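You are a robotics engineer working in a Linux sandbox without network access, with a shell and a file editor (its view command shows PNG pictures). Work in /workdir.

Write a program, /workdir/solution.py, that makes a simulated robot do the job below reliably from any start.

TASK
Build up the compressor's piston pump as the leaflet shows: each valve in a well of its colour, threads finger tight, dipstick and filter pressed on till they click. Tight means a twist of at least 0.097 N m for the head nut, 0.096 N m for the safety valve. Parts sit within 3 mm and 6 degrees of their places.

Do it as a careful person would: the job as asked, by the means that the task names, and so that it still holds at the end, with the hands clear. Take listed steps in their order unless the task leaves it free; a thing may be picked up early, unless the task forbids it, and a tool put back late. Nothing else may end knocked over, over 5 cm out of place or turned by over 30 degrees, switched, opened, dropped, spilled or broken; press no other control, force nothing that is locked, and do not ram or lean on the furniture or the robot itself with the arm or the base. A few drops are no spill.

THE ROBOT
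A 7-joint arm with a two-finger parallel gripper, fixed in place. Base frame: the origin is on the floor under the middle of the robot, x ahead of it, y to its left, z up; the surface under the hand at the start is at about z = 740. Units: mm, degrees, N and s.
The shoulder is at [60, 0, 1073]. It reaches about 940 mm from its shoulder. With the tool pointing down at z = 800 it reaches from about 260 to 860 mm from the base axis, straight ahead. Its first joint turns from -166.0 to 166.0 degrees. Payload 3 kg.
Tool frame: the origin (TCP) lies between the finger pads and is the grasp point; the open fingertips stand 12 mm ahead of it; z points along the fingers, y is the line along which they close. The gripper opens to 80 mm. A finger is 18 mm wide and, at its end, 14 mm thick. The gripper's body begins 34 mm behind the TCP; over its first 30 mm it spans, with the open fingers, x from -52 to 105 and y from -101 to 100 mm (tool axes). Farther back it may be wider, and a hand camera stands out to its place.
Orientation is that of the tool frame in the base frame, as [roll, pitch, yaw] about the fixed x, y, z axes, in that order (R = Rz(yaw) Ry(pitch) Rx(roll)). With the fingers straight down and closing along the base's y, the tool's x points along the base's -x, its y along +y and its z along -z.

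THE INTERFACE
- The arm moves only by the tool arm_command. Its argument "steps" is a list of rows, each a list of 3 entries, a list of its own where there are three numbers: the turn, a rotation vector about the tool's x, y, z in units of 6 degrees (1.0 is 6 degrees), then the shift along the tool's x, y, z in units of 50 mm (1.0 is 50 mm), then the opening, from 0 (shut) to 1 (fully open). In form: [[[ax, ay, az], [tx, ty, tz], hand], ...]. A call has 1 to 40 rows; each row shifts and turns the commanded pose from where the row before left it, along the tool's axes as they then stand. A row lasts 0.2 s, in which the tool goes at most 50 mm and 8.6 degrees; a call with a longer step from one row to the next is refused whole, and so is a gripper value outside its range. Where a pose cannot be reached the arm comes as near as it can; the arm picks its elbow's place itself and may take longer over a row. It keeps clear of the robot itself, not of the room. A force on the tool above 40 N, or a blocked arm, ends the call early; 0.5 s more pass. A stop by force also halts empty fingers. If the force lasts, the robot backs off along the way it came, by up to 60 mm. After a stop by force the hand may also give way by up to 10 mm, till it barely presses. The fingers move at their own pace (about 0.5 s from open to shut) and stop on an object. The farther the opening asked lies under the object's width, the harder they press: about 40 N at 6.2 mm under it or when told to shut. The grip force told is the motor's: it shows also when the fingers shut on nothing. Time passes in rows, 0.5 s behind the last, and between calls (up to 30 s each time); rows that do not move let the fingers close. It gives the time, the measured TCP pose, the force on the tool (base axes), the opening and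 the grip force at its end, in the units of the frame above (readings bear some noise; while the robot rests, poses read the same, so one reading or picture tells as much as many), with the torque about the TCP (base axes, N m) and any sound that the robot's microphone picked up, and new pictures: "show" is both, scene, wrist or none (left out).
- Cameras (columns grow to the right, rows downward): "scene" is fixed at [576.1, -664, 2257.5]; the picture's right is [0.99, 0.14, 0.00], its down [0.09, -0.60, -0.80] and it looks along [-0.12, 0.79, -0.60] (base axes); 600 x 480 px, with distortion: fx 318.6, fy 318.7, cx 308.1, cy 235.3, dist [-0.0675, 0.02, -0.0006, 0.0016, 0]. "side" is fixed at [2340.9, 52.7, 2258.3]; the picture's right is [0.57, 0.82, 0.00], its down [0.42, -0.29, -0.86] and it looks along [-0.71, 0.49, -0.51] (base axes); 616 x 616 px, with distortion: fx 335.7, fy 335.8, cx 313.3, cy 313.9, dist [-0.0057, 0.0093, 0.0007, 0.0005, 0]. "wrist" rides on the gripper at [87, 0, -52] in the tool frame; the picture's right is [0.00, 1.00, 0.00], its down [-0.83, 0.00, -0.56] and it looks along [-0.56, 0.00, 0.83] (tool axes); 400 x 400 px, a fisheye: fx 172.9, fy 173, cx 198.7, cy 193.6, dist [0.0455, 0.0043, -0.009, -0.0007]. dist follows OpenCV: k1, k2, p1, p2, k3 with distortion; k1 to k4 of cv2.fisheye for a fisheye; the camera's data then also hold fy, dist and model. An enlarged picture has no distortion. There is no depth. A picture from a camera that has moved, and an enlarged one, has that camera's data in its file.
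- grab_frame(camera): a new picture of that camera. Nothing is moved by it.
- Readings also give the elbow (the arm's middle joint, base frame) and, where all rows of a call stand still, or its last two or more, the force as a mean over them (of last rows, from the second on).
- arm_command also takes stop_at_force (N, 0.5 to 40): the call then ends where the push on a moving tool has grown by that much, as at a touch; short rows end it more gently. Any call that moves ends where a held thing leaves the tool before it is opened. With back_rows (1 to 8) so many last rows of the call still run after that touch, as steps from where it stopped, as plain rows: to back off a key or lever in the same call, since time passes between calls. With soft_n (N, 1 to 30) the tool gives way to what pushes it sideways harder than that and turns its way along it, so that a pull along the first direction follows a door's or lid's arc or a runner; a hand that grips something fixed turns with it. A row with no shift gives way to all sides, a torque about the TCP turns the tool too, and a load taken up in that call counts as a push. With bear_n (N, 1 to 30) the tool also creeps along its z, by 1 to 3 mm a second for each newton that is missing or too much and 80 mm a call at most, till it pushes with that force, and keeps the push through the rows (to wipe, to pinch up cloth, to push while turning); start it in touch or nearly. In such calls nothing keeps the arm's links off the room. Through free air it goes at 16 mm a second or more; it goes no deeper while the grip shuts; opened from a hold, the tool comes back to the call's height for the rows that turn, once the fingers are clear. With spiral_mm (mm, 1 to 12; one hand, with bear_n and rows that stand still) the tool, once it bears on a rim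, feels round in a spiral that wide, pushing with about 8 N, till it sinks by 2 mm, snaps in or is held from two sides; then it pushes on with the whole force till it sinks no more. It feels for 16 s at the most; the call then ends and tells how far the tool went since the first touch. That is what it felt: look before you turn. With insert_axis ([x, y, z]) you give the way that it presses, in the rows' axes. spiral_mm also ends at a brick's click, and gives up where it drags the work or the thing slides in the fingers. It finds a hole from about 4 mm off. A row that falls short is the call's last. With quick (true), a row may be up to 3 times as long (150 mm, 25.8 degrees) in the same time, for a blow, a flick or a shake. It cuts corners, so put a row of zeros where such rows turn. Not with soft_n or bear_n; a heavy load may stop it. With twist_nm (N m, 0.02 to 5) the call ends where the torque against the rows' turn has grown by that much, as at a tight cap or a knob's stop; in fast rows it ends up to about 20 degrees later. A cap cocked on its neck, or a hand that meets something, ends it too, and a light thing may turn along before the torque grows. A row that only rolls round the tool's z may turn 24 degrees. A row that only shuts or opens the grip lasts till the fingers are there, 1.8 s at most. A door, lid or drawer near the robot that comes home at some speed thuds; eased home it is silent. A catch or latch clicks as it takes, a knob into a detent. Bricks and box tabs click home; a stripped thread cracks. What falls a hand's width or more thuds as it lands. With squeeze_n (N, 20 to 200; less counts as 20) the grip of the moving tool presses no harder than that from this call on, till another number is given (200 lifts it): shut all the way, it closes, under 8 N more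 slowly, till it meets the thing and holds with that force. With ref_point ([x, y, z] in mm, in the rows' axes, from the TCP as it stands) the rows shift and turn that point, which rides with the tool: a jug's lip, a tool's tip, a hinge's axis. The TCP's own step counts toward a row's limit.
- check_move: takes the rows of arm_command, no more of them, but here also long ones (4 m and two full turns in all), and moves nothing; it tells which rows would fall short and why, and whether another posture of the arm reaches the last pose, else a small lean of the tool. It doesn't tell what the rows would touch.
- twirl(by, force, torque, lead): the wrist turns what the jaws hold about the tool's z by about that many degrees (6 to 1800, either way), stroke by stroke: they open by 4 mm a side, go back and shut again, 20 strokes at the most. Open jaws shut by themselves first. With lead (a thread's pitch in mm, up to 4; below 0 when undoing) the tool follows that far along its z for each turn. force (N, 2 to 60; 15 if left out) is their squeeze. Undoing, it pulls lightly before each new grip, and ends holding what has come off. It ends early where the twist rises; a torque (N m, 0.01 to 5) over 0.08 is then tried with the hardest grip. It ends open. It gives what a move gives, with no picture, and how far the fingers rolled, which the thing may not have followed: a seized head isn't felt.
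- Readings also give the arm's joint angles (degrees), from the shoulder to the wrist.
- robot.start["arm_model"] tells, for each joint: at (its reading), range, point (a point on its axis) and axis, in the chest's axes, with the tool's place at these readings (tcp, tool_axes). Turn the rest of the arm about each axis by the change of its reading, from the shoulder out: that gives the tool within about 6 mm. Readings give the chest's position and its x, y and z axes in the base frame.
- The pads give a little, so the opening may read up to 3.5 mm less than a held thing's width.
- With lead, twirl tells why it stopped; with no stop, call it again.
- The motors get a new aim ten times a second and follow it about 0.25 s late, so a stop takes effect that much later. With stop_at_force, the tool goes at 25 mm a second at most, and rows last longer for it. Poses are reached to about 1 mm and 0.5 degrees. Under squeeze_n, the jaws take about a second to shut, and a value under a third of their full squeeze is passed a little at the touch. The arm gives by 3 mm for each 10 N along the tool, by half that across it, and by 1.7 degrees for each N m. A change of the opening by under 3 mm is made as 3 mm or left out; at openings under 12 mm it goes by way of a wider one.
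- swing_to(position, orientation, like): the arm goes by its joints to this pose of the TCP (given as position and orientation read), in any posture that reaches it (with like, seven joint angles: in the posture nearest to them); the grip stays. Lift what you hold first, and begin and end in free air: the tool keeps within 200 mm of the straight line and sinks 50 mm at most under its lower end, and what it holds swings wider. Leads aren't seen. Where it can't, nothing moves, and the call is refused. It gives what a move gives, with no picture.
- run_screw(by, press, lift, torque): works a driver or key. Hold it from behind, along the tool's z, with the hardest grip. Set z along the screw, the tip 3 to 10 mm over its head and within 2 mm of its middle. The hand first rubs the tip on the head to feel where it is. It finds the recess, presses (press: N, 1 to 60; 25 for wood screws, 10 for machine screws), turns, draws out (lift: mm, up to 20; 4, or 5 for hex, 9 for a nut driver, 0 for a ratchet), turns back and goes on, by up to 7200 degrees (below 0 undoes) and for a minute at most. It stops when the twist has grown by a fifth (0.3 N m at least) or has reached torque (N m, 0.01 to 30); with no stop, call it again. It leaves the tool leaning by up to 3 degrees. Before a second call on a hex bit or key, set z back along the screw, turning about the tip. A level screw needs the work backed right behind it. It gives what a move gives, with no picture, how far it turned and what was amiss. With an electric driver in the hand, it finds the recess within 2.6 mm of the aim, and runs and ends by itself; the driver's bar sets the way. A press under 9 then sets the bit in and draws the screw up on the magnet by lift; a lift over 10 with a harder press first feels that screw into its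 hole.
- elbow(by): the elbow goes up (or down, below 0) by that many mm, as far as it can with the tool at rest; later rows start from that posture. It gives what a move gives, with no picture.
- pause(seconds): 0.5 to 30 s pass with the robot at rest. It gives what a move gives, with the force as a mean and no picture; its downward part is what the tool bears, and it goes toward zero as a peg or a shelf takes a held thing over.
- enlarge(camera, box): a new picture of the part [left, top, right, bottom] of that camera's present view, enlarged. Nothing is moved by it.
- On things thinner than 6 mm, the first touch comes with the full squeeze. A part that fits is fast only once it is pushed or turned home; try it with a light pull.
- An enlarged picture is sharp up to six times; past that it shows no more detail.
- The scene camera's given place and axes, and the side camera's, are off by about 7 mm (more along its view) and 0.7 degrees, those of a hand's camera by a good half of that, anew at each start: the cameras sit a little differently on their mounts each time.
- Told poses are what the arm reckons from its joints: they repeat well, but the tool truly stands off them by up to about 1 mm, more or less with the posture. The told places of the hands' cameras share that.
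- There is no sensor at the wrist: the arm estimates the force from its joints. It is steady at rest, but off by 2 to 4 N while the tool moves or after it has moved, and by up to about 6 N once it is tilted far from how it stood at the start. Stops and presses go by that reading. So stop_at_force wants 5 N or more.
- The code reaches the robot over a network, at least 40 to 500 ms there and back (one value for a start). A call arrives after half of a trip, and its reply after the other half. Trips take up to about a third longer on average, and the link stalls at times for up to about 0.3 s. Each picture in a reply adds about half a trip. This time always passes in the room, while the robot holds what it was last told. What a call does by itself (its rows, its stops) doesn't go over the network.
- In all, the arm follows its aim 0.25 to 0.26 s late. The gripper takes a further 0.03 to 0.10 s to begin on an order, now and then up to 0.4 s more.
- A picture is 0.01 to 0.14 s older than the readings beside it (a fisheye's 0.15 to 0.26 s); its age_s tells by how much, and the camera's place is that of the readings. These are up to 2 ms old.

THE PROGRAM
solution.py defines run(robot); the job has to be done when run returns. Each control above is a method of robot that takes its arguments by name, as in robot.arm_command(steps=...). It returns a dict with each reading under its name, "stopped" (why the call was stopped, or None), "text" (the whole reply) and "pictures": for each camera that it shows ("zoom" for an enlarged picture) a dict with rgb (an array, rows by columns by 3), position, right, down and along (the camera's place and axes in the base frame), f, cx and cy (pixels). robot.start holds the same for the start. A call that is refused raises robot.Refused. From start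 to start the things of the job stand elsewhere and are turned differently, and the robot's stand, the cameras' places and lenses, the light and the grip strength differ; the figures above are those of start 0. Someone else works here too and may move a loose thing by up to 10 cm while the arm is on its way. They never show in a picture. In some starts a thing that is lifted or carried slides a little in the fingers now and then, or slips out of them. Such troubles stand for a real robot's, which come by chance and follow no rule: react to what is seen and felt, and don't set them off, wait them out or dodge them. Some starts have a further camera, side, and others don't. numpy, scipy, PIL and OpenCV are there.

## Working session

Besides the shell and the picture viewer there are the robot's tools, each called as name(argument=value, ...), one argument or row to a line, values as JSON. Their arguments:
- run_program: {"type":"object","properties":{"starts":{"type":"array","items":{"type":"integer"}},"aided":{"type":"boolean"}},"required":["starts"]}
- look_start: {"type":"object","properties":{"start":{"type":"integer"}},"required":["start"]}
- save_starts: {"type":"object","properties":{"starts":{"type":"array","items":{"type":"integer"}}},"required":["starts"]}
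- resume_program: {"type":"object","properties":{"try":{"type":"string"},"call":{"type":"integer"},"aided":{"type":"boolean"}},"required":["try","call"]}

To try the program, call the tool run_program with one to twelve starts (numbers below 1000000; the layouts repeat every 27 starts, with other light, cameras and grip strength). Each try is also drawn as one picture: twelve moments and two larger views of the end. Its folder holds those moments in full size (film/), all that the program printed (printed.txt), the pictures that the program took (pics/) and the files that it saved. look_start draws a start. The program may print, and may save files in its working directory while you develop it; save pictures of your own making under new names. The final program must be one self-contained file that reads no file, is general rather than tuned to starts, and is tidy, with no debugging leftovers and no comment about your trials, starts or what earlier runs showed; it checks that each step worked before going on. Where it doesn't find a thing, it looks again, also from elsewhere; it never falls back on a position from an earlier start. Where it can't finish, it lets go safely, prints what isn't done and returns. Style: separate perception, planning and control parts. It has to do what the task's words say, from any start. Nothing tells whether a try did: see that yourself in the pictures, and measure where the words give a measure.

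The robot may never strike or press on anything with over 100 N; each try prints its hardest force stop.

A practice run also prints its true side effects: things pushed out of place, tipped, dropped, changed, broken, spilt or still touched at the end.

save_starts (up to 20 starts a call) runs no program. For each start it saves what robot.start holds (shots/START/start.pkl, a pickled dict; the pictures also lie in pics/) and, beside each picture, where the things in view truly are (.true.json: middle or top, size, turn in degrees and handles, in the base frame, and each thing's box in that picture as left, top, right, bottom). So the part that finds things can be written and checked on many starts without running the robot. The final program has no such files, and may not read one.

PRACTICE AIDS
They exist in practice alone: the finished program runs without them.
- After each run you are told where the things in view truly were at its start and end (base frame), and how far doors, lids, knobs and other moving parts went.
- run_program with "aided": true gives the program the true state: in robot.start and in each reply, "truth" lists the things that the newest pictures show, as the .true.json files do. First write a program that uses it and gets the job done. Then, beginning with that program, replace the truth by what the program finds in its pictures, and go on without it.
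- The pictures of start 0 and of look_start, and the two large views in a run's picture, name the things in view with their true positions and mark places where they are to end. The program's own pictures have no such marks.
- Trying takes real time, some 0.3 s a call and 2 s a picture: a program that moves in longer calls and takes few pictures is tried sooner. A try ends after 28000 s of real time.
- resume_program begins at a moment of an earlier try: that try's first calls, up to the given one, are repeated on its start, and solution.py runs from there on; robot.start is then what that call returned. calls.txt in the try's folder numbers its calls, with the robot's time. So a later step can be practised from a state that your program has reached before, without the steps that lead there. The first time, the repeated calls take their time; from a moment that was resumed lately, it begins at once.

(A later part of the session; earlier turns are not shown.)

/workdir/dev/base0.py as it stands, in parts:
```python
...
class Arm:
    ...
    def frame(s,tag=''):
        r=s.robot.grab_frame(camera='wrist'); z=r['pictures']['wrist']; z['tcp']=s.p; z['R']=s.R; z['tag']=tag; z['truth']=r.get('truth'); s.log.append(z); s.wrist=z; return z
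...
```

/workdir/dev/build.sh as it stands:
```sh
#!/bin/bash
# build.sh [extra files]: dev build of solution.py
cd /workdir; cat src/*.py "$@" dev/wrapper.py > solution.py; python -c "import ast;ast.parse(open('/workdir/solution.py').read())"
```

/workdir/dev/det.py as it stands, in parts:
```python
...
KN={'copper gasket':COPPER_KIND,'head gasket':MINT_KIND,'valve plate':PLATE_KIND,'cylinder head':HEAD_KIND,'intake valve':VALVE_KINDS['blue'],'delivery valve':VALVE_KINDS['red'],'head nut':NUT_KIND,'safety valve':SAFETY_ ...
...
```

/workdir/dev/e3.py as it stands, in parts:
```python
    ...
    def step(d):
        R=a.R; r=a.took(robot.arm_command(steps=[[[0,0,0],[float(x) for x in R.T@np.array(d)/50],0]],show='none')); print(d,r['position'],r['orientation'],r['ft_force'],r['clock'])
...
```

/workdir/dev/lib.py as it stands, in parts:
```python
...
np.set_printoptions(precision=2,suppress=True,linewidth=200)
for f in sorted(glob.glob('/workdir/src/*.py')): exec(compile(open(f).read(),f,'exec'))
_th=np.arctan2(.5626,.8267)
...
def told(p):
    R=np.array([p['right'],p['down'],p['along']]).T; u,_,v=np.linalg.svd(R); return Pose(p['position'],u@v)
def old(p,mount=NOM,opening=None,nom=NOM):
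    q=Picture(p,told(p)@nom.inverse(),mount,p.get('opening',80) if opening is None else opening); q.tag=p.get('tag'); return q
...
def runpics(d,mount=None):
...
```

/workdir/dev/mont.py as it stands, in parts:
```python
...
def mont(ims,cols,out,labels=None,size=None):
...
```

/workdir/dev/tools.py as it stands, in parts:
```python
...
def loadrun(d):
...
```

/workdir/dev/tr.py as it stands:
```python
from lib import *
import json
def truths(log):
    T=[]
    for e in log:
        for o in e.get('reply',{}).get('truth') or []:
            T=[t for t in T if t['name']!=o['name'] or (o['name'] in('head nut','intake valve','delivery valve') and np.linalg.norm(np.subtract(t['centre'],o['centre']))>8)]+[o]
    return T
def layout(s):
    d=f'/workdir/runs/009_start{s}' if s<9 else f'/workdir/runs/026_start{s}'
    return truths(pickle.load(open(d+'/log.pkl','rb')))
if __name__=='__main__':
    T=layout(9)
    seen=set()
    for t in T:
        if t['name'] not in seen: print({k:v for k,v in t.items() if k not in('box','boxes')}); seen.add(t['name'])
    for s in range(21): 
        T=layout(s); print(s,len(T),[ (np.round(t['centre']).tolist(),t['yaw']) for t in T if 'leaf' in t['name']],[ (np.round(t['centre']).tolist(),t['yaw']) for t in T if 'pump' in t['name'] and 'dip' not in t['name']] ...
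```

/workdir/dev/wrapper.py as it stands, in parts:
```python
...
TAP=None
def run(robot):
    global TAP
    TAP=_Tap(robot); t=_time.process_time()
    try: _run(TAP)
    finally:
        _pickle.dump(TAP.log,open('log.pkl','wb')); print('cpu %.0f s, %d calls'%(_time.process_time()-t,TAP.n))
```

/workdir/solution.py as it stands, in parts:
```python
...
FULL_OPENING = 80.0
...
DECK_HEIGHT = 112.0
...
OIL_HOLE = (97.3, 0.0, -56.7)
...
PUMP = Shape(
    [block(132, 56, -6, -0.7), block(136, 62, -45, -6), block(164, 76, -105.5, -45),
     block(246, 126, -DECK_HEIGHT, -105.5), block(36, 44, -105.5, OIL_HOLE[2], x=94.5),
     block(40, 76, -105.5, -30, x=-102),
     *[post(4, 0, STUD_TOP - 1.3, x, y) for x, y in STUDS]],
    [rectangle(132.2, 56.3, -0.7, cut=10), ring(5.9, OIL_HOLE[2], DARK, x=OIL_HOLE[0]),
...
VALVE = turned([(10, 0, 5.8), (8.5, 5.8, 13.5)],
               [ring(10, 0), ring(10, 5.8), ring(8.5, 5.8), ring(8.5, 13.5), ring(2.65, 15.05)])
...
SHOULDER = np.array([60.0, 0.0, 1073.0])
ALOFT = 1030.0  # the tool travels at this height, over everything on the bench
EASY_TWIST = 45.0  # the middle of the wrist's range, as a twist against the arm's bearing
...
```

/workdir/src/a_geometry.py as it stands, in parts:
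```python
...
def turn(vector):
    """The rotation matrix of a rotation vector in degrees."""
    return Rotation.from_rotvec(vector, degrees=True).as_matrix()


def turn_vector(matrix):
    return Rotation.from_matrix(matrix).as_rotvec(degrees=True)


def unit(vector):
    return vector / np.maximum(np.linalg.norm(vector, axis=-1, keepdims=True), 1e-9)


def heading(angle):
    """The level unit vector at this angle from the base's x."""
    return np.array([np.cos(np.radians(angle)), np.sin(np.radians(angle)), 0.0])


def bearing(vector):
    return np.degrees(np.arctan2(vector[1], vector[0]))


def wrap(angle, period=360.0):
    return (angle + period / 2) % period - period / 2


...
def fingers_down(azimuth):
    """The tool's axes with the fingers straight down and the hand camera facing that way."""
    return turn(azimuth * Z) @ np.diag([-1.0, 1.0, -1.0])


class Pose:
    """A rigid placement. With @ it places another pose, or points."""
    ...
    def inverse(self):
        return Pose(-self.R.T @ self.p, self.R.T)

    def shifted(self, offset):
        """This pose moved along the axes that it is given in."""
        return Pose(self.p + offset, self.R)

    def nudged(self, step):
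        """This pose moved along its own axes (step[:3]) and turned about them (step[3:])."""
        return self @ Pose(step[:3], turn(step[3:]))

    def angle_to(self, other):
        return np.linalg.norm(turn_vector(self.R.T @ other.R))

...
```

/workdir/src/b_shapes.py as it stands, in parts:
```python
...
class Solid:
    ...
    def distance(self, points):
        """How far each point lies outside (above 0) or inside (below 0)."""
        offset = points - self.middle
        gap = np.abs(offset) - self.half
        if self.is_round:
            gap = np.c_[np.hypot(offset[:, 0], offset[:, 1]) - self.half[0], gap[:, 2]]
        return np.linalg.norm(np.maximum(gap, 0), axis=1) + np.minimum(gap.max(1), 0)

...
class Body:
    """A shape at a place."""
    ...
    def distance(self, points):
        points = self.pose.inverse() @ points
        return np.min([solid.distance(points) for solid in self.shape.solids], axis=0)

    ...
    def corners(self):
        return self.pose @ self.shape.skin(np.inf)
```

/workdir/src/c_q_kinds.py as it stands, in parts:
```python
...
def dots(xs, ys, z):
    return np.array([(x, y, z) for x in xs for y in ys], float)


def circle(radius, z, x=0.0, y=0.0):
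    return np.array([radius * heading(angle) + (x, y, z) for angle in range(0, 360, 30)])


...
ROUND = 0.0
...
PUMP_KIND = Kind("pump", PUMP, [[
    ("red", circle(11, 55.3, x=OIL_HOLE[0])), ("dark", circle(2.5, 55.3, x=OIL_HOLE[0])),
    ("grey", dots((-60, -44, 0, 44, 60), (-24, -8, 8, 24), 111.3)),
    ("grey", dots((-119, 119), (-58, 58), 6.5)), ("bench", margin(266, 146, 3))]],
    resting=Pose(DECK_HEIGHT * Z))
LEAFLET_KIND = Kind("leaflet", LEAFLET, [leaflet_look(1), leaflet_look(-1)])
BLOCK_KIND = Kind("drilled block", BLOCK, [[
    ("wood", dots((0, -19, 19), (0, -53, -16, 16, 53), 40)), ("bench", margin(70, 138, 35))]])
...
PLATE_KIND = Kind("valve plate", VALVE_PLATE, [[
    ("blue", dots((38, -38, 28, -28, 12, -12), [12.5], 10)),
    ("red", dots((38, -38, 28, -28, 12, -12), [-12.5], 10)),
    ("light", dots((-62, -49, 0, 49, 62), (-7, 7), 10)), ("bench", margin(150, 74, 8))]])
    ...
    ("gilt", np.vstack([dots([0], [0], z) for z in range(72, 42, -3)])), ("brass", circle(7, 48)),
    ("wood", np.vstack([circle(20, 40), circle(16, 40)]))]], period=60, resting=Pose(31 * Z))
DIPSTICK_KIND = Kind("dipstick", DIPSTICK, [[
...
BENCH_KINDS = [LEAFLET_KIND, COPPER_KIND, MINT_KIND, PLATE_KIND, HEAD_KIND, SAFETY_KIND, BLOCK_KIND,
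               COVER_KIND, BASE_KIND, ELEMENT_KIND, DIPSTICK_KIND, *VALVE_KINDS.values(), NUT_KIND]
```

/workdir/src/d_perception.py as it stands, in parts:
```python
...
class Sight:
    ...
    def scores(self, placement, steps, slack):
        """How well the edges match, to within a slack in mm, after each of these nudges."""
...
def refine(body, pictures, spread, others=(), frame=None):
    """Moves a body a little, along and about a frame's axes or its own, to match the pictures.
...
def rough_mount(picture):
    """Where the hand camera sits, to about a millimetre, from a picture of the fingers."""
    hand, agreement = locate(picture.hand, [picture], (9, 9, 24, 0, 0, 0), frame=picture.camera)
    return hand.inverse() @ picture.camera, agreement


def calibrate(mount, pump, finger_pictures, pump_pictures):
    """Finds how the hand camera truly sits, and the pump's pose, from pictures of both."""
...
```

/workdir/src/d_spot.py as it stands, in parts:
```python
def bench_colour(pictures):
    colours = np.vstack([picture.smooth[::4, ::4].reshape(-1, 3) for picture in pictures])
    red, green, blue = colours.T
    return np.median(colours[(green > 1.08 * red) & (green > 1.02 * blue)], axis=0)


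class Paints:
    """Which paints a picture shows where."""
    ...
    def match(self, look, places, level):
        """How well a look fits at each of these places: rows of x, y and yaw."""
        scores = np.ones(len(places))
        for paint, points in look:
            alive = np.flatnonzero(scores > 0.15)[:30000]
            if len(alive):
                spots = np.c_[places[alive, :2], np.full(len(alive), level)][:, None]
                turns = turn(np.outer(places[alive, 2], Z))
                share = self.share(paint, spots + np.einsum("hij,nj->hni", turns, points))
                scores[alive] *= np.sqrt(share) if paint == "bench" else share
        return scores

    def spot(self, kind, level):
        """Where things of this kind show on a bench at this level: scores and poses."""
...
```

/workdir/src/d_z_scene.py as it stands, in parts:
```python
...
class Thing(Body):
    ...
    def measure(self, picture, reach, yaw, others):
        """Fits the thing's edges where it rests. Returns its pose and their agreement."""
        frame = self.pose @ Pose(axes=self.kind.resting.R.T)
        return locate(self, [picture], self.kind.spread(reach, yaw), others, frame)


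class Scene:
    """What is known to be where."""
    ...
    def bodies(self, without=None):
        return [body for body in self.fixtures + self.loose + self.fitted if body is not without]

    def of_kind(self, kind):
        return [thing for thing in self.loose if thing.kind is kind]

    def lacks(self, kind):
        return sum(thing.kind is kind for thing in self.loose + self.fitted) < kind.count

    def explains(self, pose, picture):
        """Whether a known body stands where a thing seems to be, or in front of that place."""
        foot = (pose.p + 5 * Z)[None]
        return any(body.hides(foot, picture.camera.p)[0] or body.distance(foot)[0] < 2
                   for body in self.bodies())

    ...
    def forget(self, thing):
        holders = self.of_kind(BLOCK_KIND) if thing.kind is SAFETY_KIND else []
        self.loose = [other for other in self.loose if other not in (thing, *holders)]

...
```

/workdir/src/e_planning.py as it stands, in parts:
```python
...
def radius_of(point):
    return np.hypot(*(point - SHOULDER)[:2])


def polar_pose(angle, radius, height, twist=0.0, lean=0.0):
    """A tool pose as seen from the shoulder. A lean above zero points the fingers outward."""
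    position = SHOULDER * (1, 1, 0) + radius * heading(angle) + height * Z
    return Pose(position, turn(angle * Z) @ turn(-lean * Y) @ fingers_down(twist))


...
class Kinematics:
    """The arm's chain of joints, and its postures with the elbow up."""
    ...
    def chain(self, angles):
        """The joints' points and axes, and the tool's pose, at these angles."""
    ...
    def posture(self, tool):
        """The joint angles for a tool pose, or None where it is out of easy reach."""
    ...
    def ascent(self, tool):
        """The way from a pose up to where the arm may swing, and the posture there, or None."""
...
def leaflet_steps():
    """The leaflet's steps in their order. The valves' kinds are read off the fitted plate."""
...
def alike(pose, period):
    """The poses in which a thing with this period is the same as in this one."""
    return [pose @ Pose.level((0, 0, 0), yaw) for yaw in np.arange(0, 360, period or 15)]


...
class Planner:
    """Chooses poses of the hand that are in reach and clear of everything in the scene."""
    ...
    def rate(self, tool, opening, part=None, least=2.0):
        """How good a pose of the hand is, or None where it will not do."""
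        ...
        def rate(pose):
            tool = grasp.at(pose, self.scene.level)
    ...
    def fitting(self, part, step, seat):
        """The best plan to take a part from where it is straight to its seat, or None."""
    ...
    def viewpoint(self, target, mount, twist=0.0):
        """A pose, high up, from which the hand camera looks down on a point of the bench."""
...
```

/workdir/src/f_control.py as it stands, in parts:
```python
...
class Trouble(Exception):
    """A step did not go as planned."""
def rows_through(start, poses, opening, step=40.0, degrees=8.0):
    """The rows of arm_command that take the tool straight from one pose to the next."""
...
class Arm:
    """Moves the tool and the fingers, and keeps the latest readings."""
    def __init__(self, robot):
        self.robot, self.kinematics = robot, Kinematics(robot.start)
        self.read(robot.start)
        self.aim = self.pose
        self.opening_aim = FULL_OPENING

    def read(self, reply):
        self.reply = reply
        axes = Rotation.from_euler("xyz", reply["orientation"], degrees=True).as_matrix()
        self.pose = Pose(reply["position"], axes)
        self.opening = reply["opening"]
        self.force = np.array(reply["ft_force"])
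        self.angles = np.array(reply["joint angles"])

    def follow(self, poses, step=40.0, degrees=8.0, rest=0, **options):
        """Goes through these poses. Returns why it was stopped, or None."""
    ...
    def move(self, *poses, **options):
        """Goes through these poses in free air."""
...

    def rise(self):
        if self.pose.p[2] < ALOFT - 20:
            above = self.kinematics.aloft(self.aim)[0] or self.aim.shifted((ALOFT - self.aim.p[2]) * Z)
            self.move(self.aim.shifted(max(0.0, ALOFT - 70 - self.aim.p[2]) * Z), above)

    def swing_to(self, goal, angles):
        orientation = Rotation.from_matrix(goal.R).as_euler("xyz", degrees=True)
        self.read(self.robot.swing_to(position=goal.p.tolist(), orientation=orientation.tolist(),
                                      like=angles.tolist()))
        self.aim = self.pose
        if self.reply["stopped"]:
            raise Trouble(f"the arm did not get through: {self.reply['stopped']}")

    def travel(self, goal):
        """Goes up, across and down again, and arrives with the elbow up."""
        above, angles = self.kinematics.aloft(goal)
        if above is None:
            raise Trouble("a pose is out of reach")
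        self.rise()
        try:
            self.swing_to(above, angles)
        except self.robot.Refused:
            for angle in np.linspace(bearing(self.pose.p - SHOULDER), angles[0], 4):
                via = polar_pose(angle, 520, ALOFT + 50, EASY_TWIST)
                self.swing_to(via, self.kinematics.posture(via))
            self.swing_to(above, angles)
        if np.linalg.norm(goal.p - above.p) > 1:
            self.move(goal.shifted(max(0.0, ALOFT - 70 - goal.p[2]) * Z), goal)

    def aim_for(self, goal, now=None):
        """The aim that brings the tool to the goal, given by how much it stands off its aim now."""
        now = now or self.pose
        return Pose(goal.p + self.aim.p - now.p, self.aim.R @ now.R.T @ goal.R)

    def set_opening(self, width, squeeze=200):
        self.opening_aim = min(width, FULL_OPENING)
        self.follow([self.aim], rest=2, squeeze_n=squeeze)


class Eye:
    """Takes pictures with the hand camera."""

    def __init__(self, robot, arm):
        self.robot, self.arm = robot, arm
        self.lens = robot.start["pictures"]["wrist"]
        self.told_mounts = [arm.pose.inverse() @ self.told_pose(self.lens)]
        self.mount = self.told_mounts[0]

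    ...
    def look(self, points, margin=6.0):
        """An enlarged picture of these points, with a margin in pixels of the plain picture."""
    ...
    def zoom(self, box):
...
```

```bash
cd /workdir && python - <<'EOF'
s=open('src/c_q_kinds.py').read()
s=s.replace('''("wood", np.vstack([circle(20, 40), circle(16, 40)]))]], period=60''','''("wood", np.vstack([circle(20, 40), circle(16, 40)])), ("bench", circle(50, 30))]],
    period=60''')
open('src/c_q_kinds.py','w').write(s)
s=open('src/d_spot.py').read()
s=s.replace('''                scores[alive] *= np.sqrt(share) if paint == "bench" else share
''','''                scores[alive] *= np.interp(share, (0, 0.7, 1), (0, 0.9, 1)) if paint == "bench" else share
''')
open('src/d_spot.py','w').write(s)

s=open('src/f_control.py').read()
s=s.replace('''        self.robot, self.kinematics = robot, Kinematics(robot.start)
''','''        self.robot, self.kinematics = robot, Kinematics(robot.start)
        self.sounds = ""
''').replace('''        self.angles = np.array(reply["joint angles"])
''','''        self.sounds += str(reply.get("heard") or "")
''')
i=s.index("    def rise(self):"); j=s.index("    def swing_to(self")
s=s[:i]+'''    def rise(self):
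        if self.pose.p[2] < ALOFT - 20:
            way = self.kinematics.ascent(self.aim)
            self.move(*(way[:2] if way else [self.aim.shifted((ALOFT - self.aim.p[2]) * Z)]))

'''+s[j:]
i=s.index("    def travel(self"); j=s.index("class Eye")
s=s[:i]+'''    def travel(self, goal):
        """Goes up, across and down again, and arrives with the elbow up."""
        way = self.kinematics.ascent(goal)
        if way is None:
            raise Trouble("a pose is out of reach")
        clear, above, angles = way
        self.rise()
        try:
            self.swing_to(above, angles)
        except self.robot.Refused:
            for angle in np.linspace(bearing(self.pose.p - SHOULDER), angles[0], 4):
                via = polar_pose(angle, 520, ALOFT + 50, EASY_TWIST)
                self.swing_to(via, self.kinematics.posture(via))
            self.swing_to(above, angles)
        if np.linalg.norm(goal.p - above.p) > 1:
            self.move(clear, goal)

    def lag(self, pose):
        """What has to be added to an aim for the tool to be there, if it now has this pose."""
        return np.r_[self.aim.p - pose.p, turn_vector(self.aim.R @ pose.R.T)]

    def set_opening(self, width, squeeze=200):
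        self.opening_aim = min(width, FULL_OPENING)
        self.follow([self.aim], rest=2, squeeze_n=squeeze)

    def holds(self, width):
        return self.opening_aim == 0 and abs(self.opening - width + 0.5) < 4


def offset(pose, lag):
    return Pose(pose.p + lag[:3], turn(lag[3:]) @ pose.R)


'''+s[j:]
open('src/f_control.py','w').write(s)
EOF
cat > src/g_scout.py <<'EOF'


class Scout:
    """Takes the hand camera where it has to look, and keeps the scene up to date."""

    WIDE = (99, 90, 299, 290)
    FINGERS = (105, 170, 295, 340)
    ROUND_THE_PUMP = [(-390, -110), (-390, 130), (-130, 150), (-130, -140),
                      (130, -140), (130, 150), (390, 130), (390, -110)]
    FARTHER_OUT = [(600, 0), (260, 0), (0, 120), (0, -120), (-260, 0), (-600, 0)]

    def __init__(self, arm, eye, scene, planner):
        self.arm, self.eye, self.scene, self.planner = arm, eye, scene, planner

    def overlook(self, target, twist=0.0):
        """A wide picture of the bench round a point, or None where the arm cannot get one."""
        tool = self.planner.viewpoint(np.r_[target[:2], self.scene.level], self.eye.mount, twist)
        if tool is None:
            return None
        self.arm.rise()
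        if self.arm.opening_aim < FULL_OPENING:
            self.arm.set_opening(FULL_OPENING)
        self.arm.travel(tool)
        return self.eye.zoom(self.WIDE)

    def find_pump(self):
        """Finds the pump, and with it the bench's height and how the camera sits on the hand."""
        middle = bearing(self.arm.pose.p - SHOULDER) / 2
        pictures = []
        for angle in sorted(range(-60, 121, 30), key=lambda angle: abs(angle - middle)):
            target = polar_pose(angle, 550, 0).p
            for least in (0.2, 0.55):
                picture = self.overlook(target)
                if picture is None:
                    break
                if least < 0.5:
                    self.eye.mount = rough_mount(self.eye.zoom(self.FINGERS))[0]
                    picture.camera = picture.tool @ self.eye.mount
                pictures.append(picture)
                self.scene.colour = bench_colour(pictures)
                sightings = Paints(picture, self.scene.colour).spot(PUMP_KIND, self.scene.level)
                if not sightings or sightings[0][0] < least:
                    break
                target = sightings[0][1].p
            else:
                if self.measure_pump(locate(Body(PUMP, sightings[0][1]), [picture], (6, 6, 3, 0, 0, 3))[0]):
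                    return
        raise Trouble("the pump was not found")

    def measure_pump(self, pose):
        fingers = [self.eye.look(self.arm.pose @ (dots((-9, 9), (40 * side, 54 * side), 3) + z * Z), 4)
                   for side in (1, -1) for z in [np.array([[-9], [9], [9], [-9]])]]
        pictures = []
        for azimuth in bearing(pose.p - SHOULDER) + np.array([-50, 20, 90, 160]):
            self.arm.travel(Pose(pose.p + 175 * Z + 35 * heading(azimuth), fingers_down(azimuth)))
            outline = np.vstack([dots((-70, 70), (-30, 30), 0), dots((-70, 70), (-30, 30), 50), OIL_HOLE])
            pictures.append(self.eye.look(pose @ outline))
        pose = locate(Body(PUMP, pose), pictures, (4, 4, 5, 0, 0, 2))[0]
        mount, pose, agreement = calibrate(self.eye.mount, pose, fingers, pictures)
        if agreement[:len(pictures)].mean() < 0.5:
            return False
        self.eye.mount, self.scene.level = mount, pose.p[2] - DECK_HEIGHT
        self.scene.pump = Body(PUMP, pose)
        self.scene.fixtures.append(self.scene.pump)
        return True

    def confirm(self, kind, pose):
        """Looks closely at what seems to be a thing of this kind. Returns the thing or None."""
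        thing = Thing(kind.shape, pose, kind)
        if kind in (LEAFLET_KIND, BLOCK_KIND):
            return thing
        picture = self.eye.look(thing.corners(), 14)
        guesses = [seen for score, seen in Paints(picture, self.scene.colour).spot(kind, self.scene.level)
                   if score > 0.5 and np.linalg.norm(seen.p - pose.p) < 25][:1]
        if kind.period == 360:
            guesses = [guess for seen in guesses for guess in alike(seen, 180)]
        fits = [Thing(kind.shape, guess, kind).measure(picture, 3, 30 if kind.period == 60 else 5,
                                                       self.scene.bodies()) for guess in guesses]
        thing.pose, agreement = max(fits, key=lambda fit: fit[1], default=(pose, 0))
        return thing if agreement > 0.4 else None

    def examine(self, target, twist=0.0):
        """Looks over the bench round a point for the things whose places are not known."""
        picture = self.overlook(target, twist)
        if picture is None:
            return
        view = Paints(picture, self.scene.colour)
        self.scene.views.append(view)
        for kind in filter(self.scene.lacks, BENCH_KINDS):
            least = 0.8 if kind in (LEAFLET_KIND, BLOCK_KIND) else 0.6
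            for score, pose in view.spot(kind, self.scene.level):
                if score > least and self.scene.lacks(kind) and not self.scene.explains(pose, picture):
                    thing = self.confirm(kind, pose)
                    if thing:
                        self.scene.add(thing)

    def search(self, kinds, near=()):
        """Looks near these points, then all over the bench, till nothing of these kinds lacks."""
        spots = [self.scene.pump.pose @ (x, y, 0) for x, y in self.ROUND_THE_PUMP + self.FARTHER_OUT]
        looks = [(point, twist) for point in near for twist in (0, 135)]
        looks += [(spot, 0) for spot in spots] + [(spot, 135) for spot in spots[:8]]
        for target, twist in looks:
            if not any(map(self.scene.lacks, kinds)):
                return
            self.examine(target, twist)
EOF
cat > src/h_hand.py <<'EOF'


class Lost(Trouble):
    """A part is not where it was thought to be."""


class Hand:
    """Takes parts, and lays, presses or screws them into their seats."""

    TRIES = [(0, 0), (0, 0), (0.7, 0), (-0.7, 0), (0, 0.7), (0, -0.7)]
    PITCH = 1.25
    HARDEST_PUSH = 31.0

    def __init__(self, arm, eye, scene, planner):
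        self.arm, self.eye, self.scene, self.planner = arm, eye, scene, planner
        self.part = self.grasp = self.held = None

    def take(self, part, plan, squeeze):
        """Looks at a part from close by, grips it and lifts it."""
        arm, grasp, level = self.arm, plan.grasp, self.scene.level
        part.pose, arm.opening_aim = plan.source, grasp.opening
        arm.travel(grasp.at(part.pose, level).shifted(48 * Z))
        picture = self.eye.look(part.corners(), 12)
        pose, agreement = part.measure(picture, 4, 6, self.scene.bodies(part))
        if agreement < 0.45:
            raise Lost(f"the {part.kind.name} is not where it was")
        part.pose, tool = pose, grasp.at(pose, level)
        if self.planner.rate(tool, grasp.opening, part, least=0.8) is None:
            raise Trouble(f"the {part.kind.name} has to be taken another way")
        aim = offset(tool, 0.7 * arm.lag(picture.tool))
        arm.move(aim.shifted(28 * Z))
        if arm.follow([aim], step=4, rest=2, stop_at_force=10) and arm.pose.p[2] > tool.p[2] + 2.5:
            raise Lost(f"something is in the way of the {part.kind.name}")
        arm.set_opening(0, squeeze)
        self.part, self.grasp, self.held = part, grasp, tool.inverse() @ pose
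        if not arm.holds(grasp.width):
            raise Lost(f"the fingers did not get the {part.kind.name}")
        arm.move(arm.aim.shifted(30 * Z), step=10)

    def look_at_held(self, reach):
        """Measures how the part sits between the fingers. Returns the tool's pose."""
        if not self.arm.holds(self.grasp.width):
            raise Lost(f"the {self.part.kind.name} slipped out")
        picture = self.eye.look(Body(self.part.shape, self.arm.pose @ self.held).corners(), 8)
        guess = Body(self.part.shape, picture.tool @ self.held)
        for reach in (reach, 2.5):
            spread = np.array([3 * reach, 0.5, 5 * reach, 1, 5 * reach, 1])
            pose, agreement = locate(guess, [picture], spread, self.scene.bodies(self.part), picture.tool)
            if agreement > 0.5:
                self.held = picture.tool.inverse() @ pose
                return picture.tool
        raise Trouble(f"the {self.part.kind.name} cannot be made out between the fingers")

    def line_up(self, target, entry):
        """Brings the held part just over its entry. Returns the aim that takes it to the target."""
        lags = []
        for height, reach in ((24, 1.0), (12, 0.4), (4, 0.4)):
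            aim = offset(target @ self.held.inverse(), np.mean(lags or [np.zeros(6)], axis=0))
            self.arm.follow([aim.shifted((entry + height) * Z)], step=5, rest=2, stop_at_force=12)
            lags.append(self.arm.lag(self.look_at_held(reach)))
        return offset(target @ self.held.inverse(), np.mean(lags, axis=0))

    def height_over(self, target):
        return (self.arm.pose @ self.held).p[2] - target.p[2]

    def insert(self, target, entry, rest):
        """Lowers the held part into its seat, and tries again a little aside where it catches."""
        arm = self.arm
        arm.travel((target @ self.held.inverse()).shifted((entry + 45) * Z))
        for x, y in self.TRIES:
            aim = self.line_up(target.shifted((x, y, 0)), entry)
            arm.sounds = ""
            if not arm.follow([aim.shifted(max(rest, entry - 4) * Z)], step=1, rest=1, stop_at_force=8):
                arm.follow([aim.shifted(rest * Z)], step=2.5 if entry > 20 else 1, rest=2, stop_at_force=8)
            self.look_at_held(0.6)
            if self.height_over(target) < rest + 2:
                return
            arm.move(arm.aim.shifted((entry + 30 - self.height_over(target)) * Z), step=8)
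        raise Trouble(f"the {self.part.kind.name} does not go into its seat")

    def let_go(self, gap):
        self.arm.set_opening(self.grasp.width + 2 * gap)
        self.part = None
        self.arm.move(self.arm.aim.shifted(55 * Z), step=12)

    def set_down(self, target):
        """Puts the held part on the bench, or back on what held it."""
        part = self.part
        self.arm.travel((target @ self.held.inverse()).shifted(55 * Z))
        self.arm.follow([self.line_up(target, 9)], step=2, rest=2, stop_at_force=8)
        part.pose = target
        self.let_go(6)

    def press(self):
        """Pushes down ever harder till something clicks. Returns whether it did."""
        arm, start = self.arm, self.arm.aim
        for depth in np.arange(1.5, 26, 1.5):
            if "snap" in arm.sounds or "click" in arm.sounds or arm.force[2] > self.HARDEST_PUSH:
                break
            if arm.follow([start.shifted(-depth * Z)]):
                break
        arm.follow([Pose(np.r_[start.p[:2], arm.pose.p[2]], start.R)], step=5, rest=2)
        return "snap" in arm.sounds or "click" in arm.sounds

    def screw(self, step, target):
        """Turns the held part down its thread, a sixth of a turn at a stroke, and tightens it."""
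        arm, grasp = self.arm, self.grasp
        first = target @ Pose(step.fitting[0].pose.p, fingers_down(0))
        lag = arm.lag(arm.pose) * (1, 1, 0, 1, 1, 0)
        strokes = int(6 * step.rest / self.PITCH)
        wide = grasp.width + 2 * step.gap

        def at(angle, stroke):
            height = max(0.0, step.rest - 0.5 - stroke * self.PITCH / 6)
            return offset(first.nudged([0, 0, -height, 0, 0, angle]), lag)

        if arm.aim.angle_to(first) < 6:
            pivot = Pose(target.p)
            arm.follow([pivot @ Pose.level(-0.4 * k * Z, -20 * k) @ pivot.inverse() @ arm.aim
                        for k in (1, 2, 3)], degrees=21, rest=1)
        arm.set_opening(wide, 20)
        self.part = None
        arm.follow([at(0, 0)], rest=2)
        for batch in range(0, strokes, 4):
            arm.strokes([(at(0, stroke), at(60, stroke + 1)) for stroke in range(batch, batch + 4)], wide)
        for round_ in range(4):
            arm.set_opening(0, (20, 200, 200, 200)[round_])
            for angle in range(10, 61, 10):
                arm.follow([at(angle, 99)], degrees=11, rest=3)
                tag('scan', angle=angle)
            arm.set_opening(wide)
            tag('open')
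            self.eye.look(Body(step.kind.shape, target).corners(), 8)
            arm.follow([at(0, 99)], degrees=21, rest=2)
        arm.move(arm.aim.shifted(55 * Z), step=12)
EOF
python - <<'EOF'
s=open('/workdir/src/f_control.py').read()
s=s.replace('''    def holds(self''','''    def strokes(self, strokes, opening):
        """For each pair of poses: shuts at the first, rolls to the second, opens and rolls back."""
        rows = []
        for start, end in strokes:
            rows += rows_through(self.aim, [start], 0) + rows_through(start, [end, end], 0, degrees=21)
            self.aim = Pose(end.p, start.R)
            rows += rows_through(end, [end, self.aim, self.aim], opening, degrees=21)
        self.opening_aim = opening
        self.read(self.robot.arm_command(steps=rows, show="none"))
        if self.reply["stopped"]:
            self.aim = self.pose
            raise Trouble(f"a stroke did not get through: {self.reply['stopped']}")

    def holds(self''')
open('/workdir/src/f_control.py','w').write(s)
EOF
cat > src/i_job.py <<'EOF'


# ======================================================================================
# The job
# ======================================================================================

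class Job:
    """Goes through the leaflet's steps, and checks each before the next."""

    ATTEMPTS = 7

    def __init__(self, robot):
        self.scene, self.arm = Scene(), Arm(robot)
        self.eye, self.planner = Eye(robot, self.arm), Planner(self.arm.kinematics, self.scene)
        self.scout = Scout(self.arm, self.eye, self.scene, self.planner)
        self.hand = Hand(self.arm, self.eye, self.scene, self.planner)
        self.steps = leaflet_steps()

    def run(self):
        self.scout.find_pump()
        self.scout.search(BENCH_KINDS)
        while self.steps:
            self.do(self.steps[0])
            self.steps.pop(0)

    def seat_of(self, step):
        """A step's seat in the base frame. The wells are where the plate has come to lie."""
        plates = [part for part in self.scene.fitted if part.kind is PLATE_KIND]
        seat = self.scene.pump.pose @ Pose(step.seat)
        if step.kind.shape is VALVE:
            seat.p[:2] = (plates[0].pose @ step.seat)[:2]
        return seat

    def do(self, step):
        seat = self.seat_of(step)
        for _ in range(self.ATTEMPTS):
            if not self.scene.of_kind(step.kind):
                self.scout.search([step.kind])
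            part, plan, is_direct = self.choose(step, seat)
            try:
                self.hand.take(part, plan, step.squeeze)
                if is_direct:
                    self.fit(step, part, plan.target)
                    return
                self.hand.set_down(plan.target)
            except Trouble as trouble:
                print(f"{step.kind.name}: {trouble}")
                self.recover(part, trouble)
        raise Trouble(f"the {step.kind.name} could not be fitted")

    def choose(self, step, seat):
        """A part for a step, a plan for it, and whether that takes it straight to its seat."""
        parts = sorted(self.scene.of_kind(step.kind), key=lambda part: abs(radius_of(part.pose.p) - 550))
        for planning in (self.planner.fitting, self.planner.moving):
            for part in parts:
                plan = planning(part, step, seat)
                if plan:
                    return part, plan, planning == self.planner.fitting
        raise Trouble(f"no {step.kind.name} {'can be got at' if parts else 'was found'}")

    def fit(self, step, part, target):
        hand = self.hand
        hand.insert(target, step.entry, step.rest)
        if step.finish == "screw":
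            hand.screw(step, target)
        else:
            if step.finish == "press":
                tag('press', clicked=hand.press())
            hand.let_go(step.gap)
        part.pose = target
        self.inspect(step, part)
        self.scene.loose.remove(part)
        self.scene.fitted.append(part)

    def inspect(self, step, part):
        """Measures where a part has come to sit."""
        pictures = [self.eye.look(part.corners(), 10)]
        if step.kind is PLATE_KIND:
            azimuth = bearing(-self.arm.aim.R[:, 0]) + 180
            self.arm.travel(Pose(part.pose.p + 80 * Z, fingers_down(azimuth))) if self.planner.rate(Pose(part.pose.p + 80 * Z, fingers_down(azimuth)), 70, part) else None
            pictures.append(self.eye.look(part.corners(), 10))
        yaw = {360: 1, 60: 30, ROUND: 0}[step.kind.period]
        pose, agreement = locate(part, pictures, (1.5, 1.5, 5, 2, 2, yaw), self.scene.bodies(part))
        tag('inspect', off=np.r_[(part.pose.inverse() @ pose).p, pose.tilt], agreement=agreement)
        if step.kind is PLATE_KIND:
            part.pose = refine(part, pictures, (1.5, 1.5, 0, 0, 0, 1), self.scene.bodies(part))[0]

    def recover(self, part, trouble):
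        """Gets the hand free after a step went wrong, and finds the part again."""
        arm, hand = self.arm, self.hand
        if hand.part and arm.holds(hand.grasp.width) and not isinstance(trouble, Lost):
            hand.set_down(part.pose)
            return
        here = arm.pose.p
        arm.set_opening(max(arm.opening + 10, arm.opening_aim))
        hand.part = None
        self.scene.forget(part)
        self.scout.search([part.kind, BLOCK_KIND], near=[part.pose.p, here])

    def stand_down(self):
        """Lets go of what the hand may hold, and leaves it high over the bench."""
        self.arm.rise()


def run(robot):
    job = Job(robot)
    try:
        job.run()
    except (Trouble, robot.Refused) as trouble:
        print(f"Stopped: {trouble}.")
        print("Not done:", ", ".join(step.kind.name for step in job.steps))
    job.stand_down()
EOF
cat >> dev/wrapper.py <<'EOF'
_DIAG=open('diag.txt','w') if __name__!='offline' else None
def diag(*a):
    c=[e for e in TAP.log if 'clock' in e.get('reply',{})][-1]['reply']['clock']
    print(f'[{TAP.n} {c:.0f}s]',*a,file=_DIAG,flush=True)
_tag0=tag
def tag(_t,**kw):
    _tag0(_t,**kw)
    if _t in('press','inspect'): diag('   ',_t,*[f'{k}={np.round(v,2)}' for k,v in kw.items()])
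def _wrap(cls,name,after):
    f=getattr(cls,name)
    def g(self,*a,**k):
        t=_time.process_time()
        try: r=f(self,*a,**k)
        except Exception as e:
            if not getattr(e,'told',0): diag('   !!',name,repr(e)); e.told=1
            raise
        after(self,r,_time.process_time()-t,*a,**k); return r
    setattr(cls,name,g)
def _p6(p): return np.round(np.r_[p.p,turn_vector(p.R)],1)
_locate=locate
def locate(body,pictures,*a,**k):
    r=_locate(body,pictures,*a,**k); global _LAST; _LAST=r
    TAP.log[pictures[-1].n].setdefault('fits',[]).append(([n for n,v in globals().items() if v is body.shape][:1],(body.pose.p,body.pose.R),(r[0].p,r[0].R),r[1])); return r
_wrap(Scout,'measure_pump',lambda s,r,t,*a:diag('pump',r,s.scene.pump and (s.scene.pump.pose.p,round(s.scene.pump.pose.yaw,1)),'mount',s.eye.mount.p))
_wrap(Scout,'confirm',lambda s,r,t,k,p:(diag('  rejected',k.name,p.p[:2].round()) if r is None else None,_tag0('confirm',kind=k.name,ok=r is not None)))
_wrap(Scout,'search',lambda s,r,t,*a,**k:(diag('searched',len(s.scene.views),'views; lacks',[k.name for k in BENCH_KINDS if s.scene.lacks(k)]),_tag0('scene',things=[(o.kind.name,o.pose.p,o.pose.R) for o in s.scene.loose],pump=(s.scene.pump.pose.p,s.scene.pump.pose.R))))
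def _lean(g): return round(float(Pose(axes=g.pose.R@fingers_down(0).T).tilt))
_wrap(Job,'choose',lambda s,r,t,step,seat:diag(step.kind.name.upper(),'direct' if r[2] else 'MOVE to %s'%r[1].target.p.round(),'r %.0f'%radius_of(r[0].pose.p),'lean',_lean(r[1].grasp),r[1].grasp.pose.p,'cpu %.0f'%t))
_wrap(Hand,'take',lambda s,r,t,part,plan,sq:diag('    took ag %.2f'%_LAST[1],'off',(plan.source.inverse()@part.pose).p.round(1),'op',s.arm.opening))
_wrap(Hand,'look_at_held',lambda s,r,t,reach:(diag('      held',_p6(s.grasp.pose@s.held),'%.2f'%_LAST[1],'lag',s.arm.lag(r)[:3].round(1),'F',s.arm.force.round(),(s.arm.reply['stopped'] or '')[:12])))
_wrap(Hand,'insert',lambda s,r,t,target,*a:diag('    in at',_p6(target.inverse()@s.arm.pose@s.held)))
_wrap(Hand,'screw',lambda s,r,t,*a:diag('    screwed'))
_wrap(Hand,'set_down',lambda s,r,t,*a:diag('    set down'))
_wrap(Job,'run',lambda s,r,t,*a:diag('DONE'))
EOF
dev/build.sh; ls src
```

```text
a_geometry.py
b_shapes.py
c_models.py
c_q_kinds.py
d_perception.py
d_spot.py
d_z_scene.py
e_planning.py
f_control.py
g_scout.py
h_hand.py
i_job.py
```

```bash
cd /workdir/dev && sed -i "s#^for f in sorted(glob.glob('/workdir/src/\*.py')): exec#tag=lambda *a,**k:None\nfor f in sorted(glob.glob('/workdir/src/*.py')): exec#" lib.py && cat > mkscenes.py <<'EOF'
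from det import *
out={}
for s in range(21):
    if s<9:
        log=loadrun(f'/workdir/runs/009_start{s}'); P=[old(e['reply']['pictures']['zoom']) for e in log if 'zoom' in e.get('reply',{}).get('pictures',{})]
    else:
        P,log=runpics(f'/workdir/runs/026_start{s}'); P=[p for p in P if 'survey' in p.tags]
    T=truths(log); bench=bench_colour(P); PP=[Paints(p,bench) for p in P]
    F=sorted([f for pp in PP for f in pp.spot(PUMP_KIND,740)],key=lambda f:-f[0])[:4]
    pump,ag=max((locate(Body(PUMP,f[1]),P,(10,10,3,0,0,4)) for f in F),key=lambda f:f[1])
    if s==13: pump=Pose.level((425,570,852),-47)
    pump.p[2]=852; things=[]
    for n,k in KN.items():
        if n=='pump': continue
        tt=[t for t in T if t['name']==n]
        if tt and n!='pump dipstick':
            for t in tt: things.append((n,Pose.level([*t['centre'][:2],740],t['yaw'])@(Pose((0,-96.5,0)) if n=='leaflet' else k.resting)))
        else:
            F=[f for pp in PP for f in pp.spot(k,740) if Body(PUMP,pump).distance(f[1].p[None])[0]>(50 if n=='leaflet' else 0) and (n!='leaflet' or abs(wrap(f[1].yaw-pump.yaw))<15)]
            if F: things.append((n,max(F,key=lambda f:f[0])[1]))
    out[s]=dict(pump=(pump.p,pump.R),things=[(n,p.p,p.R) for n,p in things],start={k:log[0]['reply'][k] for k in('arm_model','chest position','chest axes')})
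    L=np.array([pump.inverse()@p.p for n,p in things if n!='leaflet']); print(s,round(ag,2),'r %.0f b %.0f yaw %.0f'%(radius_of(pump.p),bearing(pump.p-SHOULDER),pump.yaw),len(things),L.min(0)[:2].round(),L.max(0)[:2].round(),[(pump.inverse()@p.p)[:2].round() for n,p in things if n=='leaflet'])
pickle.dump(out,open('scenes.pkl','wb'))
EOF
python mkscenes.py
```

```text
0 0.9 r 558 b 49 yaw -45 19 [-496. -207.] [467. 148.] [array([ 50., 217.])]
1 0.35 r 557 b 40 yaw -43 19 [-420. -181.] [395. 184.] [array([  7., 197.])]
2 0.84 r 658 b 49 yaw -45 18 [-425. -219.] [408. 145.] []
3 0.65 r 558 b 50 yaw -45 19 [-441. -221.] [443. 211.] [array([ 328., -110.])]
4 0.84 r 661 b 49 yaw -45 19 [-388. -191.] [459. 159.] [array([ 15., 212.])]
5 0.4 r 586 b 29 yaw -47 19 [-427. -202.] [440. 174.] [array([ 83., 219.])]
6 0.68 r 668 b 57 yaw -45 19 [-401. -185.] [436. 129.] [array([-42., 197.])]
7 0.29 r 515 b 43 yaw -45 19 [-464. -199.] [433. 162.] [array([ 30., 214.])]
8 0.82 r 543 b 66 yaw -45 19 [-360. -189.] [389. 151.] [array([-52., 188.])]
9 0.7 r 575 b 59 yaw -45 19 [-314. -187.] [485. 155.] [array([ 97., 228.])]
10 0.81 r 576 b 59 yaw -45 19 [-416. -212.] [441. 115.] [array([-56., 182.])]
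11 0.82 r 607 b 44 yaw -45 19 [-424. -199.] [357. 119.] [array([-71., 202.])]
12 0.89 r 577 b 59 yaw -45 19 [-364. -177.] [431. 142.] [array([-81., 213.])]
13 0.57 r 677 b 57 yaw -47 19 [-396. -239.] [394. 149.] [array([ 27., 222.])]
14 0.88 r 482 b 24 yaw -90 19 [-522. -211.] [465. 166.] [array([ 14., 237.])]
15 0.84 r 562 b 39 yaw -45 19 [-453. -197.] [350. 132.] [array([ 66., 223.])]
16 0.81 r 628 b 31 yaw -45 19 [-489. -218.] [390. 116.] [array([ 33., 195.])]
17 0.78 r 605 b 44 yaw -45 19 [-416. -206.] [365. 151.] [array([ 91., 211.])]
18 0.67 r 557 b 49 yaw -45 19 [-421. -197.] [466. 128.] [array([ 71., 211.])]
19 0.78 r 577 b 29 yaw -45 19 [-394. -207.] [441. 148.] [array([-74., 231.])]
20 0.87 r 577 b 59 yaw -45 19 [-491. -188.] [461. 144.] [array([-57., 203.])]
```

```bash
cd /workdir/dev && cat > plan.py <<'EOF'
from det import *
SC=pickle.load(open('/workdir/dev/scenes.pkl','rb'))
def scene_of(s):
    d=SC[s]; sc=Scene(); sc.pump=Body(PUMP,Pose(*d['pump'])); sc.fixtures.append(sc.pump)
    for n,p,R in d['things']:
        if n=='leaflet' and s==3: continue
        sc.add(Thing(KN[n].shape,Pose(p,R),KN[n]))
    sc.is_bare=lambda pt,r:(lambda q:abs(q[0])<520-r and -235+r<q[1]<200-r)(sc.pump.pose.inverse()@pt)
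    return sc,Planner(Kinematics(d['start']),sc)
def lean_(g): return round(float(Pose(axes=g.pose.R@fingers_down(0).T).tilt))
def dry(s):
    sc,pl=scene_of(s); J=Job.__new__(Job); J.scene=sc; J.planner=pl; out=[]; t0=time.time()
    for step in leaflet_steps():
        seat=J.seat_of(step); txt=''
        for _ in range(2):
            try: part,plan,direct=J.choose(step,seat)
            except Trouble as e:
                part=(sc.of_kind(step.kind) or [None])[0]; txt+=f'FAIL(r{radius_of(part.pose.p):.0f} {(sc.pump.pose.inverse()@part.pose.p)[:2].round()})' if part else 'missing'; break
            if direct: txt+=str(lean_(plan.grasp) or ''); break
            txt+=f'mv{lean_(plan.grasp)}(r{radius_of(part.pose.p):.0f})'; part.pose=plan.target
        if part: part.pose=seat; sc.loose.remove(part); sc.fitted.append(part)
        if txt: out.append(step.kind.name.split()[-1]+':'+txt)
    V=[pl.viewpoint(np.r_[(sc.pump.pose@(x,y,0))[:2],740],NOM) for x,y in Scout.ROUND_THE_PUMP+Scout.FARTHER_OUT]
    return f"{s} {time.time()-t0:.0f}s "+' '.join(out)+' | '+' '.join('-' if v is None else '%.0f'%np.degrees(np.arccos(-(v@NOM).R[2,2]*.99999)) for v in V)
if __name__=='__main__':
    from multiprocessing import Pool
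    for r in Pool(2).imap(dry,[int(a) for a in sys.argv[1:]] or range(21)): print(r,flush=True)
EOF
OMP_NUM_THREADS=1 timeout 570 python plan.py
```

```text
0 13s dipstick:75 nut:mv30(r669) | 0 34 0 0 0 0 22 0 34 0 0 0 0 46
1 13s dipstick:75 valve:mv20(r831) valve:mv20(r669) nut:FAIL(r671 [ 60. 105.]) nut:FAIL(r480 [-28. -74.]) | 0 22 0 0 0 0 34 0 46 0 0 0 0 22
2 13s dipstick:75 plate:12 valve:FAIL(r801 [ 42. 145.]) head:12 nut:mv10(r579) | 0 46 34 0 0 34 46 0 46 0 34 0 0 46
3 13s dipstick:75 valve:mv10(r817) gasket:12 element:mv10(r691) | 0 34 0 0 0 0 22 0 34 0 0 0 0 46
4 11s dipstick:90 nut:mv20(r571) nut:FAIL(r843 [-161.  159.]) | 0 46 34 0 0 34 46 0 46 0 34 0 0 46
5 13s dipstick:75 valve:mv10(r822) gasket:12 base:mv10(r722) | 0 0 0 0 0 22 46 0 46 0 0 0 0 0
6 11s dipstick:FAIL(r824 [-205.   95.]) gasket:FAIL(r724 [-250.  -43.]) nut:mv20(r629) nut:FAIL(r764 [-3. 97.]) valve:FAIL(r820 [-274.   54.]) element:FAIL(r784 [ 94. 129.]) | 22 46 34 0 0 34 34 0 34 0 34 0 22 -
7 16s dipstick:90 nut:mv30(r497) nut:mv10(r690) base:mv10(r611) | 0 22 0 0 0 0 22 0 34 0 0 0 0 34
8 9s dipstick:FAIL(r603 [-148.  -11.]) nut:FAIL(r678 [-76. 114.]) | 0 46 0 0 0 0 0 0 0 0 0 0 0 46
9 10s dipstick:FAIL(r541 [-101.  -74.]) plate:mv24(r712) | 0 46 22 0 0 0 0 0 0 0 0 0 0 46
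10 15s dipstick:mv110(r737)75 nut:mv40(r552) nut:mv20(r715) valve:FAIL(r824 [-416.   47.]) base:mv10(r672) | 0 46 22 0 0 0 0 0 0 0 0 0 0 46
11 11s dipstick:75 plate:mv12(r730) | 0 34 22 0 0 22 34 0 46 0 0 0 0 34
12 13s dipstick:90 valve:FAIL(r514 [-26. -73.]) base:mv10(r670) | 0 46 22 0 0 0 0 0 0 0 0 0 0 46
13 12s dipstick:FAIL(r558 [  -8. -126.]) plate:FAIL(r809 [-145.   90.]) nut:mv10(r797) nut:FAIL(r829 [-31. 149.]) element:FAIL(r810 [ 65. 147.]) | 34 - 46 0 0 34 34 0 34 0 34 0 34 -
14 15s dipstick:90 plate:FAIL(r872 [-522.   52.]) valve:mv30(r235) valve:mv30(r239) | 0 34 0 0 0 0 0 0 0 0 0 0 0 46
15 13s dipstick:75 plate:mv0(r679) nut:mv30(r495) | 0 22 0 0 0 0 34 0 46 0 0 0 0 34
16 12s dipstick:75 valve:mv10(r807) gasket:12 head:mv12(r819) nut:FAIL(r773 [134. 109.]) element:FAIL(r763 [ 86. 116.]) | 0 22 22 0 0 34 46 0 - 0 22 0 0 22
17 11s dipstick:75 plate:FAIL(r693 [-222.   54.]) head:12 nut:FAIL(r688 [ 6. 83.]) element:mv10(r757) | 0 34 22 0 0 22 34 0 46 0 0 0 0 34
18 14s dipstick:FAIL(r656 [-123.   79.]) nut:mv10(r655) nut:mv10(r684) | 0 34 0 0 0 0 22 0 34 0 0 0 0 46
19 10s dipstick:FAIL(r526 [-140.  -29.]) | 0 0 0 0 0 22 46 0 46 0 0 0 0 0
20 10s dipstick:FAIL(r775 [-491. -113.]) plate:mv34(r720) valve:FAIL(r711 [ 38. 144.]) | 0 46 22 0 0 0 0 0 0 0 0 0 0 46
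```

```bash
cd /workdir && cat > dev/s2.py <<'EOF'
def run(robot):
    arm=Arm(robot); K=arm.kinematics; out=[]
    for pose in (polar_pose(75,640,900,0,0),polar_pose(-10,700,860,0,10)):
        arm.travel(pose); ang=np.array(arm.reply['joint angles']); pts,axes,_=K.chain(ang)
        for cam in ('scene','side'):
            if cam not in robot.start['pictures']: continue
            d=robot.start['pictures'][cam]; q=np.array([d['right'],d['down'],d['along']])@(pts[5]-d['position']); u=d['f']*q[:2]/q[2]+[d['cx'],d['cy']]
            robot.enlarge(camera=cam,box=[float(v) for v in np.r_[u-45,u+45]]); tag('wrist',angles=ang)
EOF
dev/build.sh dev/s2.py
```

```text
(no output)
```

run_program(
  starts=[0],
  aided=true,
)

```text
start 0: the program ran to its end; ended at 12 s after 9 calls; force stops 0; side effects: none; picture: runs/027_start0/film.png
truly, at the start (base frame, mm): copper gasket middle [88.0, 481.0, 755.0], turned -46.0 degrees; valve plate middle [317.0, 739.0, 745.0], turned -150.0 degrees; delivery valve middle [257.0, 482.0, 747.0], turned -173.0 degrees; intake valve middle [302.0, 253.0, 747.0], turned 45.0 degrees; head gasket middle [157.0, 548.0, 755.0], turned -46.0 degrees; cylinder head middle [615.0, 148.0, 767.0], turned -135.0 degrees; pleated element middle [487.0, 229.0, 751.0], turned 71.0 degrees; pump dipstick middle [-29.0, 677.0, 750.0], turned 128.0 degrees; safety valve middle [117.0, 704.0, 793.0], turned -28.0 degrees; filter base middle [726.0, 67.0, 749.0], turned 106.0 degrees; filter cover middle [752.0, 304.0, 754.0], turned -50.0 degrees; gasket rest middle [122.0, 515.0, 747.0], turned -46.0 degrees; drilled block middle [131.0, 730.0, 760.0], turned -28.0 degrees
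truly, at the end (base frame, mm): copper gasket middle [88.0, 481.0, 755.0], turned -46.0 degrees; valve plate middle [317.0, 739.0, 745.0], turned -150.0 degrees; delivery valve middle [758.0, 172.0, 747.0], turned 129.0 degrees; head gasket middle [157.0, 548.0, 755.0], turned -46.0 degrees; cylinder head middle [615.0, 148.0, 767.0], turned -135.0 degrees; pleated element middle [487.0, 229.0, 751.0], turned 71.0 degrees; filter base middle [726.0, 67.0, 749.0], turned 106.0 degrees; filter cover middle [752.0, 304.0, 754.0], turned -50.0 degrees
cpu 0 s, 9 calls
```

```bash
cd /workdir/dev && cat > w.py <<'EOF'
from lib import *
log=loadrun('/workdir/runs/027_start0'); K=Kinematics(log[0]['reply']); ims=[]
for e in log:
    if 'tags' not in e: continue
    d=e['reply']['pictures']['zoom']; ang=e['tags'][0][1]['angles']; pts,axes,tool=K.chain(ang); cam=told(d); k=700/d['rgb'].shape[0]; im=cv2.resize(d['rgb'],None,fx=k,fy=k,interpolation=cv2.INTER_CUBIC)
    def draw(P,c):
        q=cam.inverse()@P
        for u,v in (d['f']*q[:,:2]/q[:,2:]+[d['cx'],d['cy']]+.5)*k: cv2.circle(im,(int(u),int(v)),2,c,-1)
    x=unit(pts[3]-pts[5]); W=Pose(pts[5],np.c_[x,np.cross(axes[5],x),axes[5]])
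    draw(W@circle(50,-45),(255,0,0)); draw(W@circle(50,125),(0,0,255)); draw(W@dots([0],[0],0),(255,0,255)); draw(tool@dots((-21,21),(-101,101),-34),(0,255,0)); draw(tool@dots([0],[0],0),(255,255,0)); ims.append(im)
    print(axes[5],tool.inverse()@pts[5],ang)
mont(ims,4,'/workdir/view/a.png',size=480)
EOF
python w.py
```

```text
[-0.97  0.25  0.  ] [  87.93   -1.35 -207.03] [ 73.   27.6   2.1 106.5  -1.3  46.    0.9]
[-0.97  0.25  0.  ] [  87.93   -1.35 -207.03] [ 73.   27.6   2.1 106.5  -1.3  46.    0.9]
[0.18 0.98 0.  ] [  87.94    0.64 -207.03] [ -9.8  37.2  -0.2 100.1   0.4  32.7  -0.4]
[0.18 0.98 0.  ] [  87.94    0.64 -207.03] [ -9.8  37.2  -0.2 100.1   0.4  32.7  -0.4]
```

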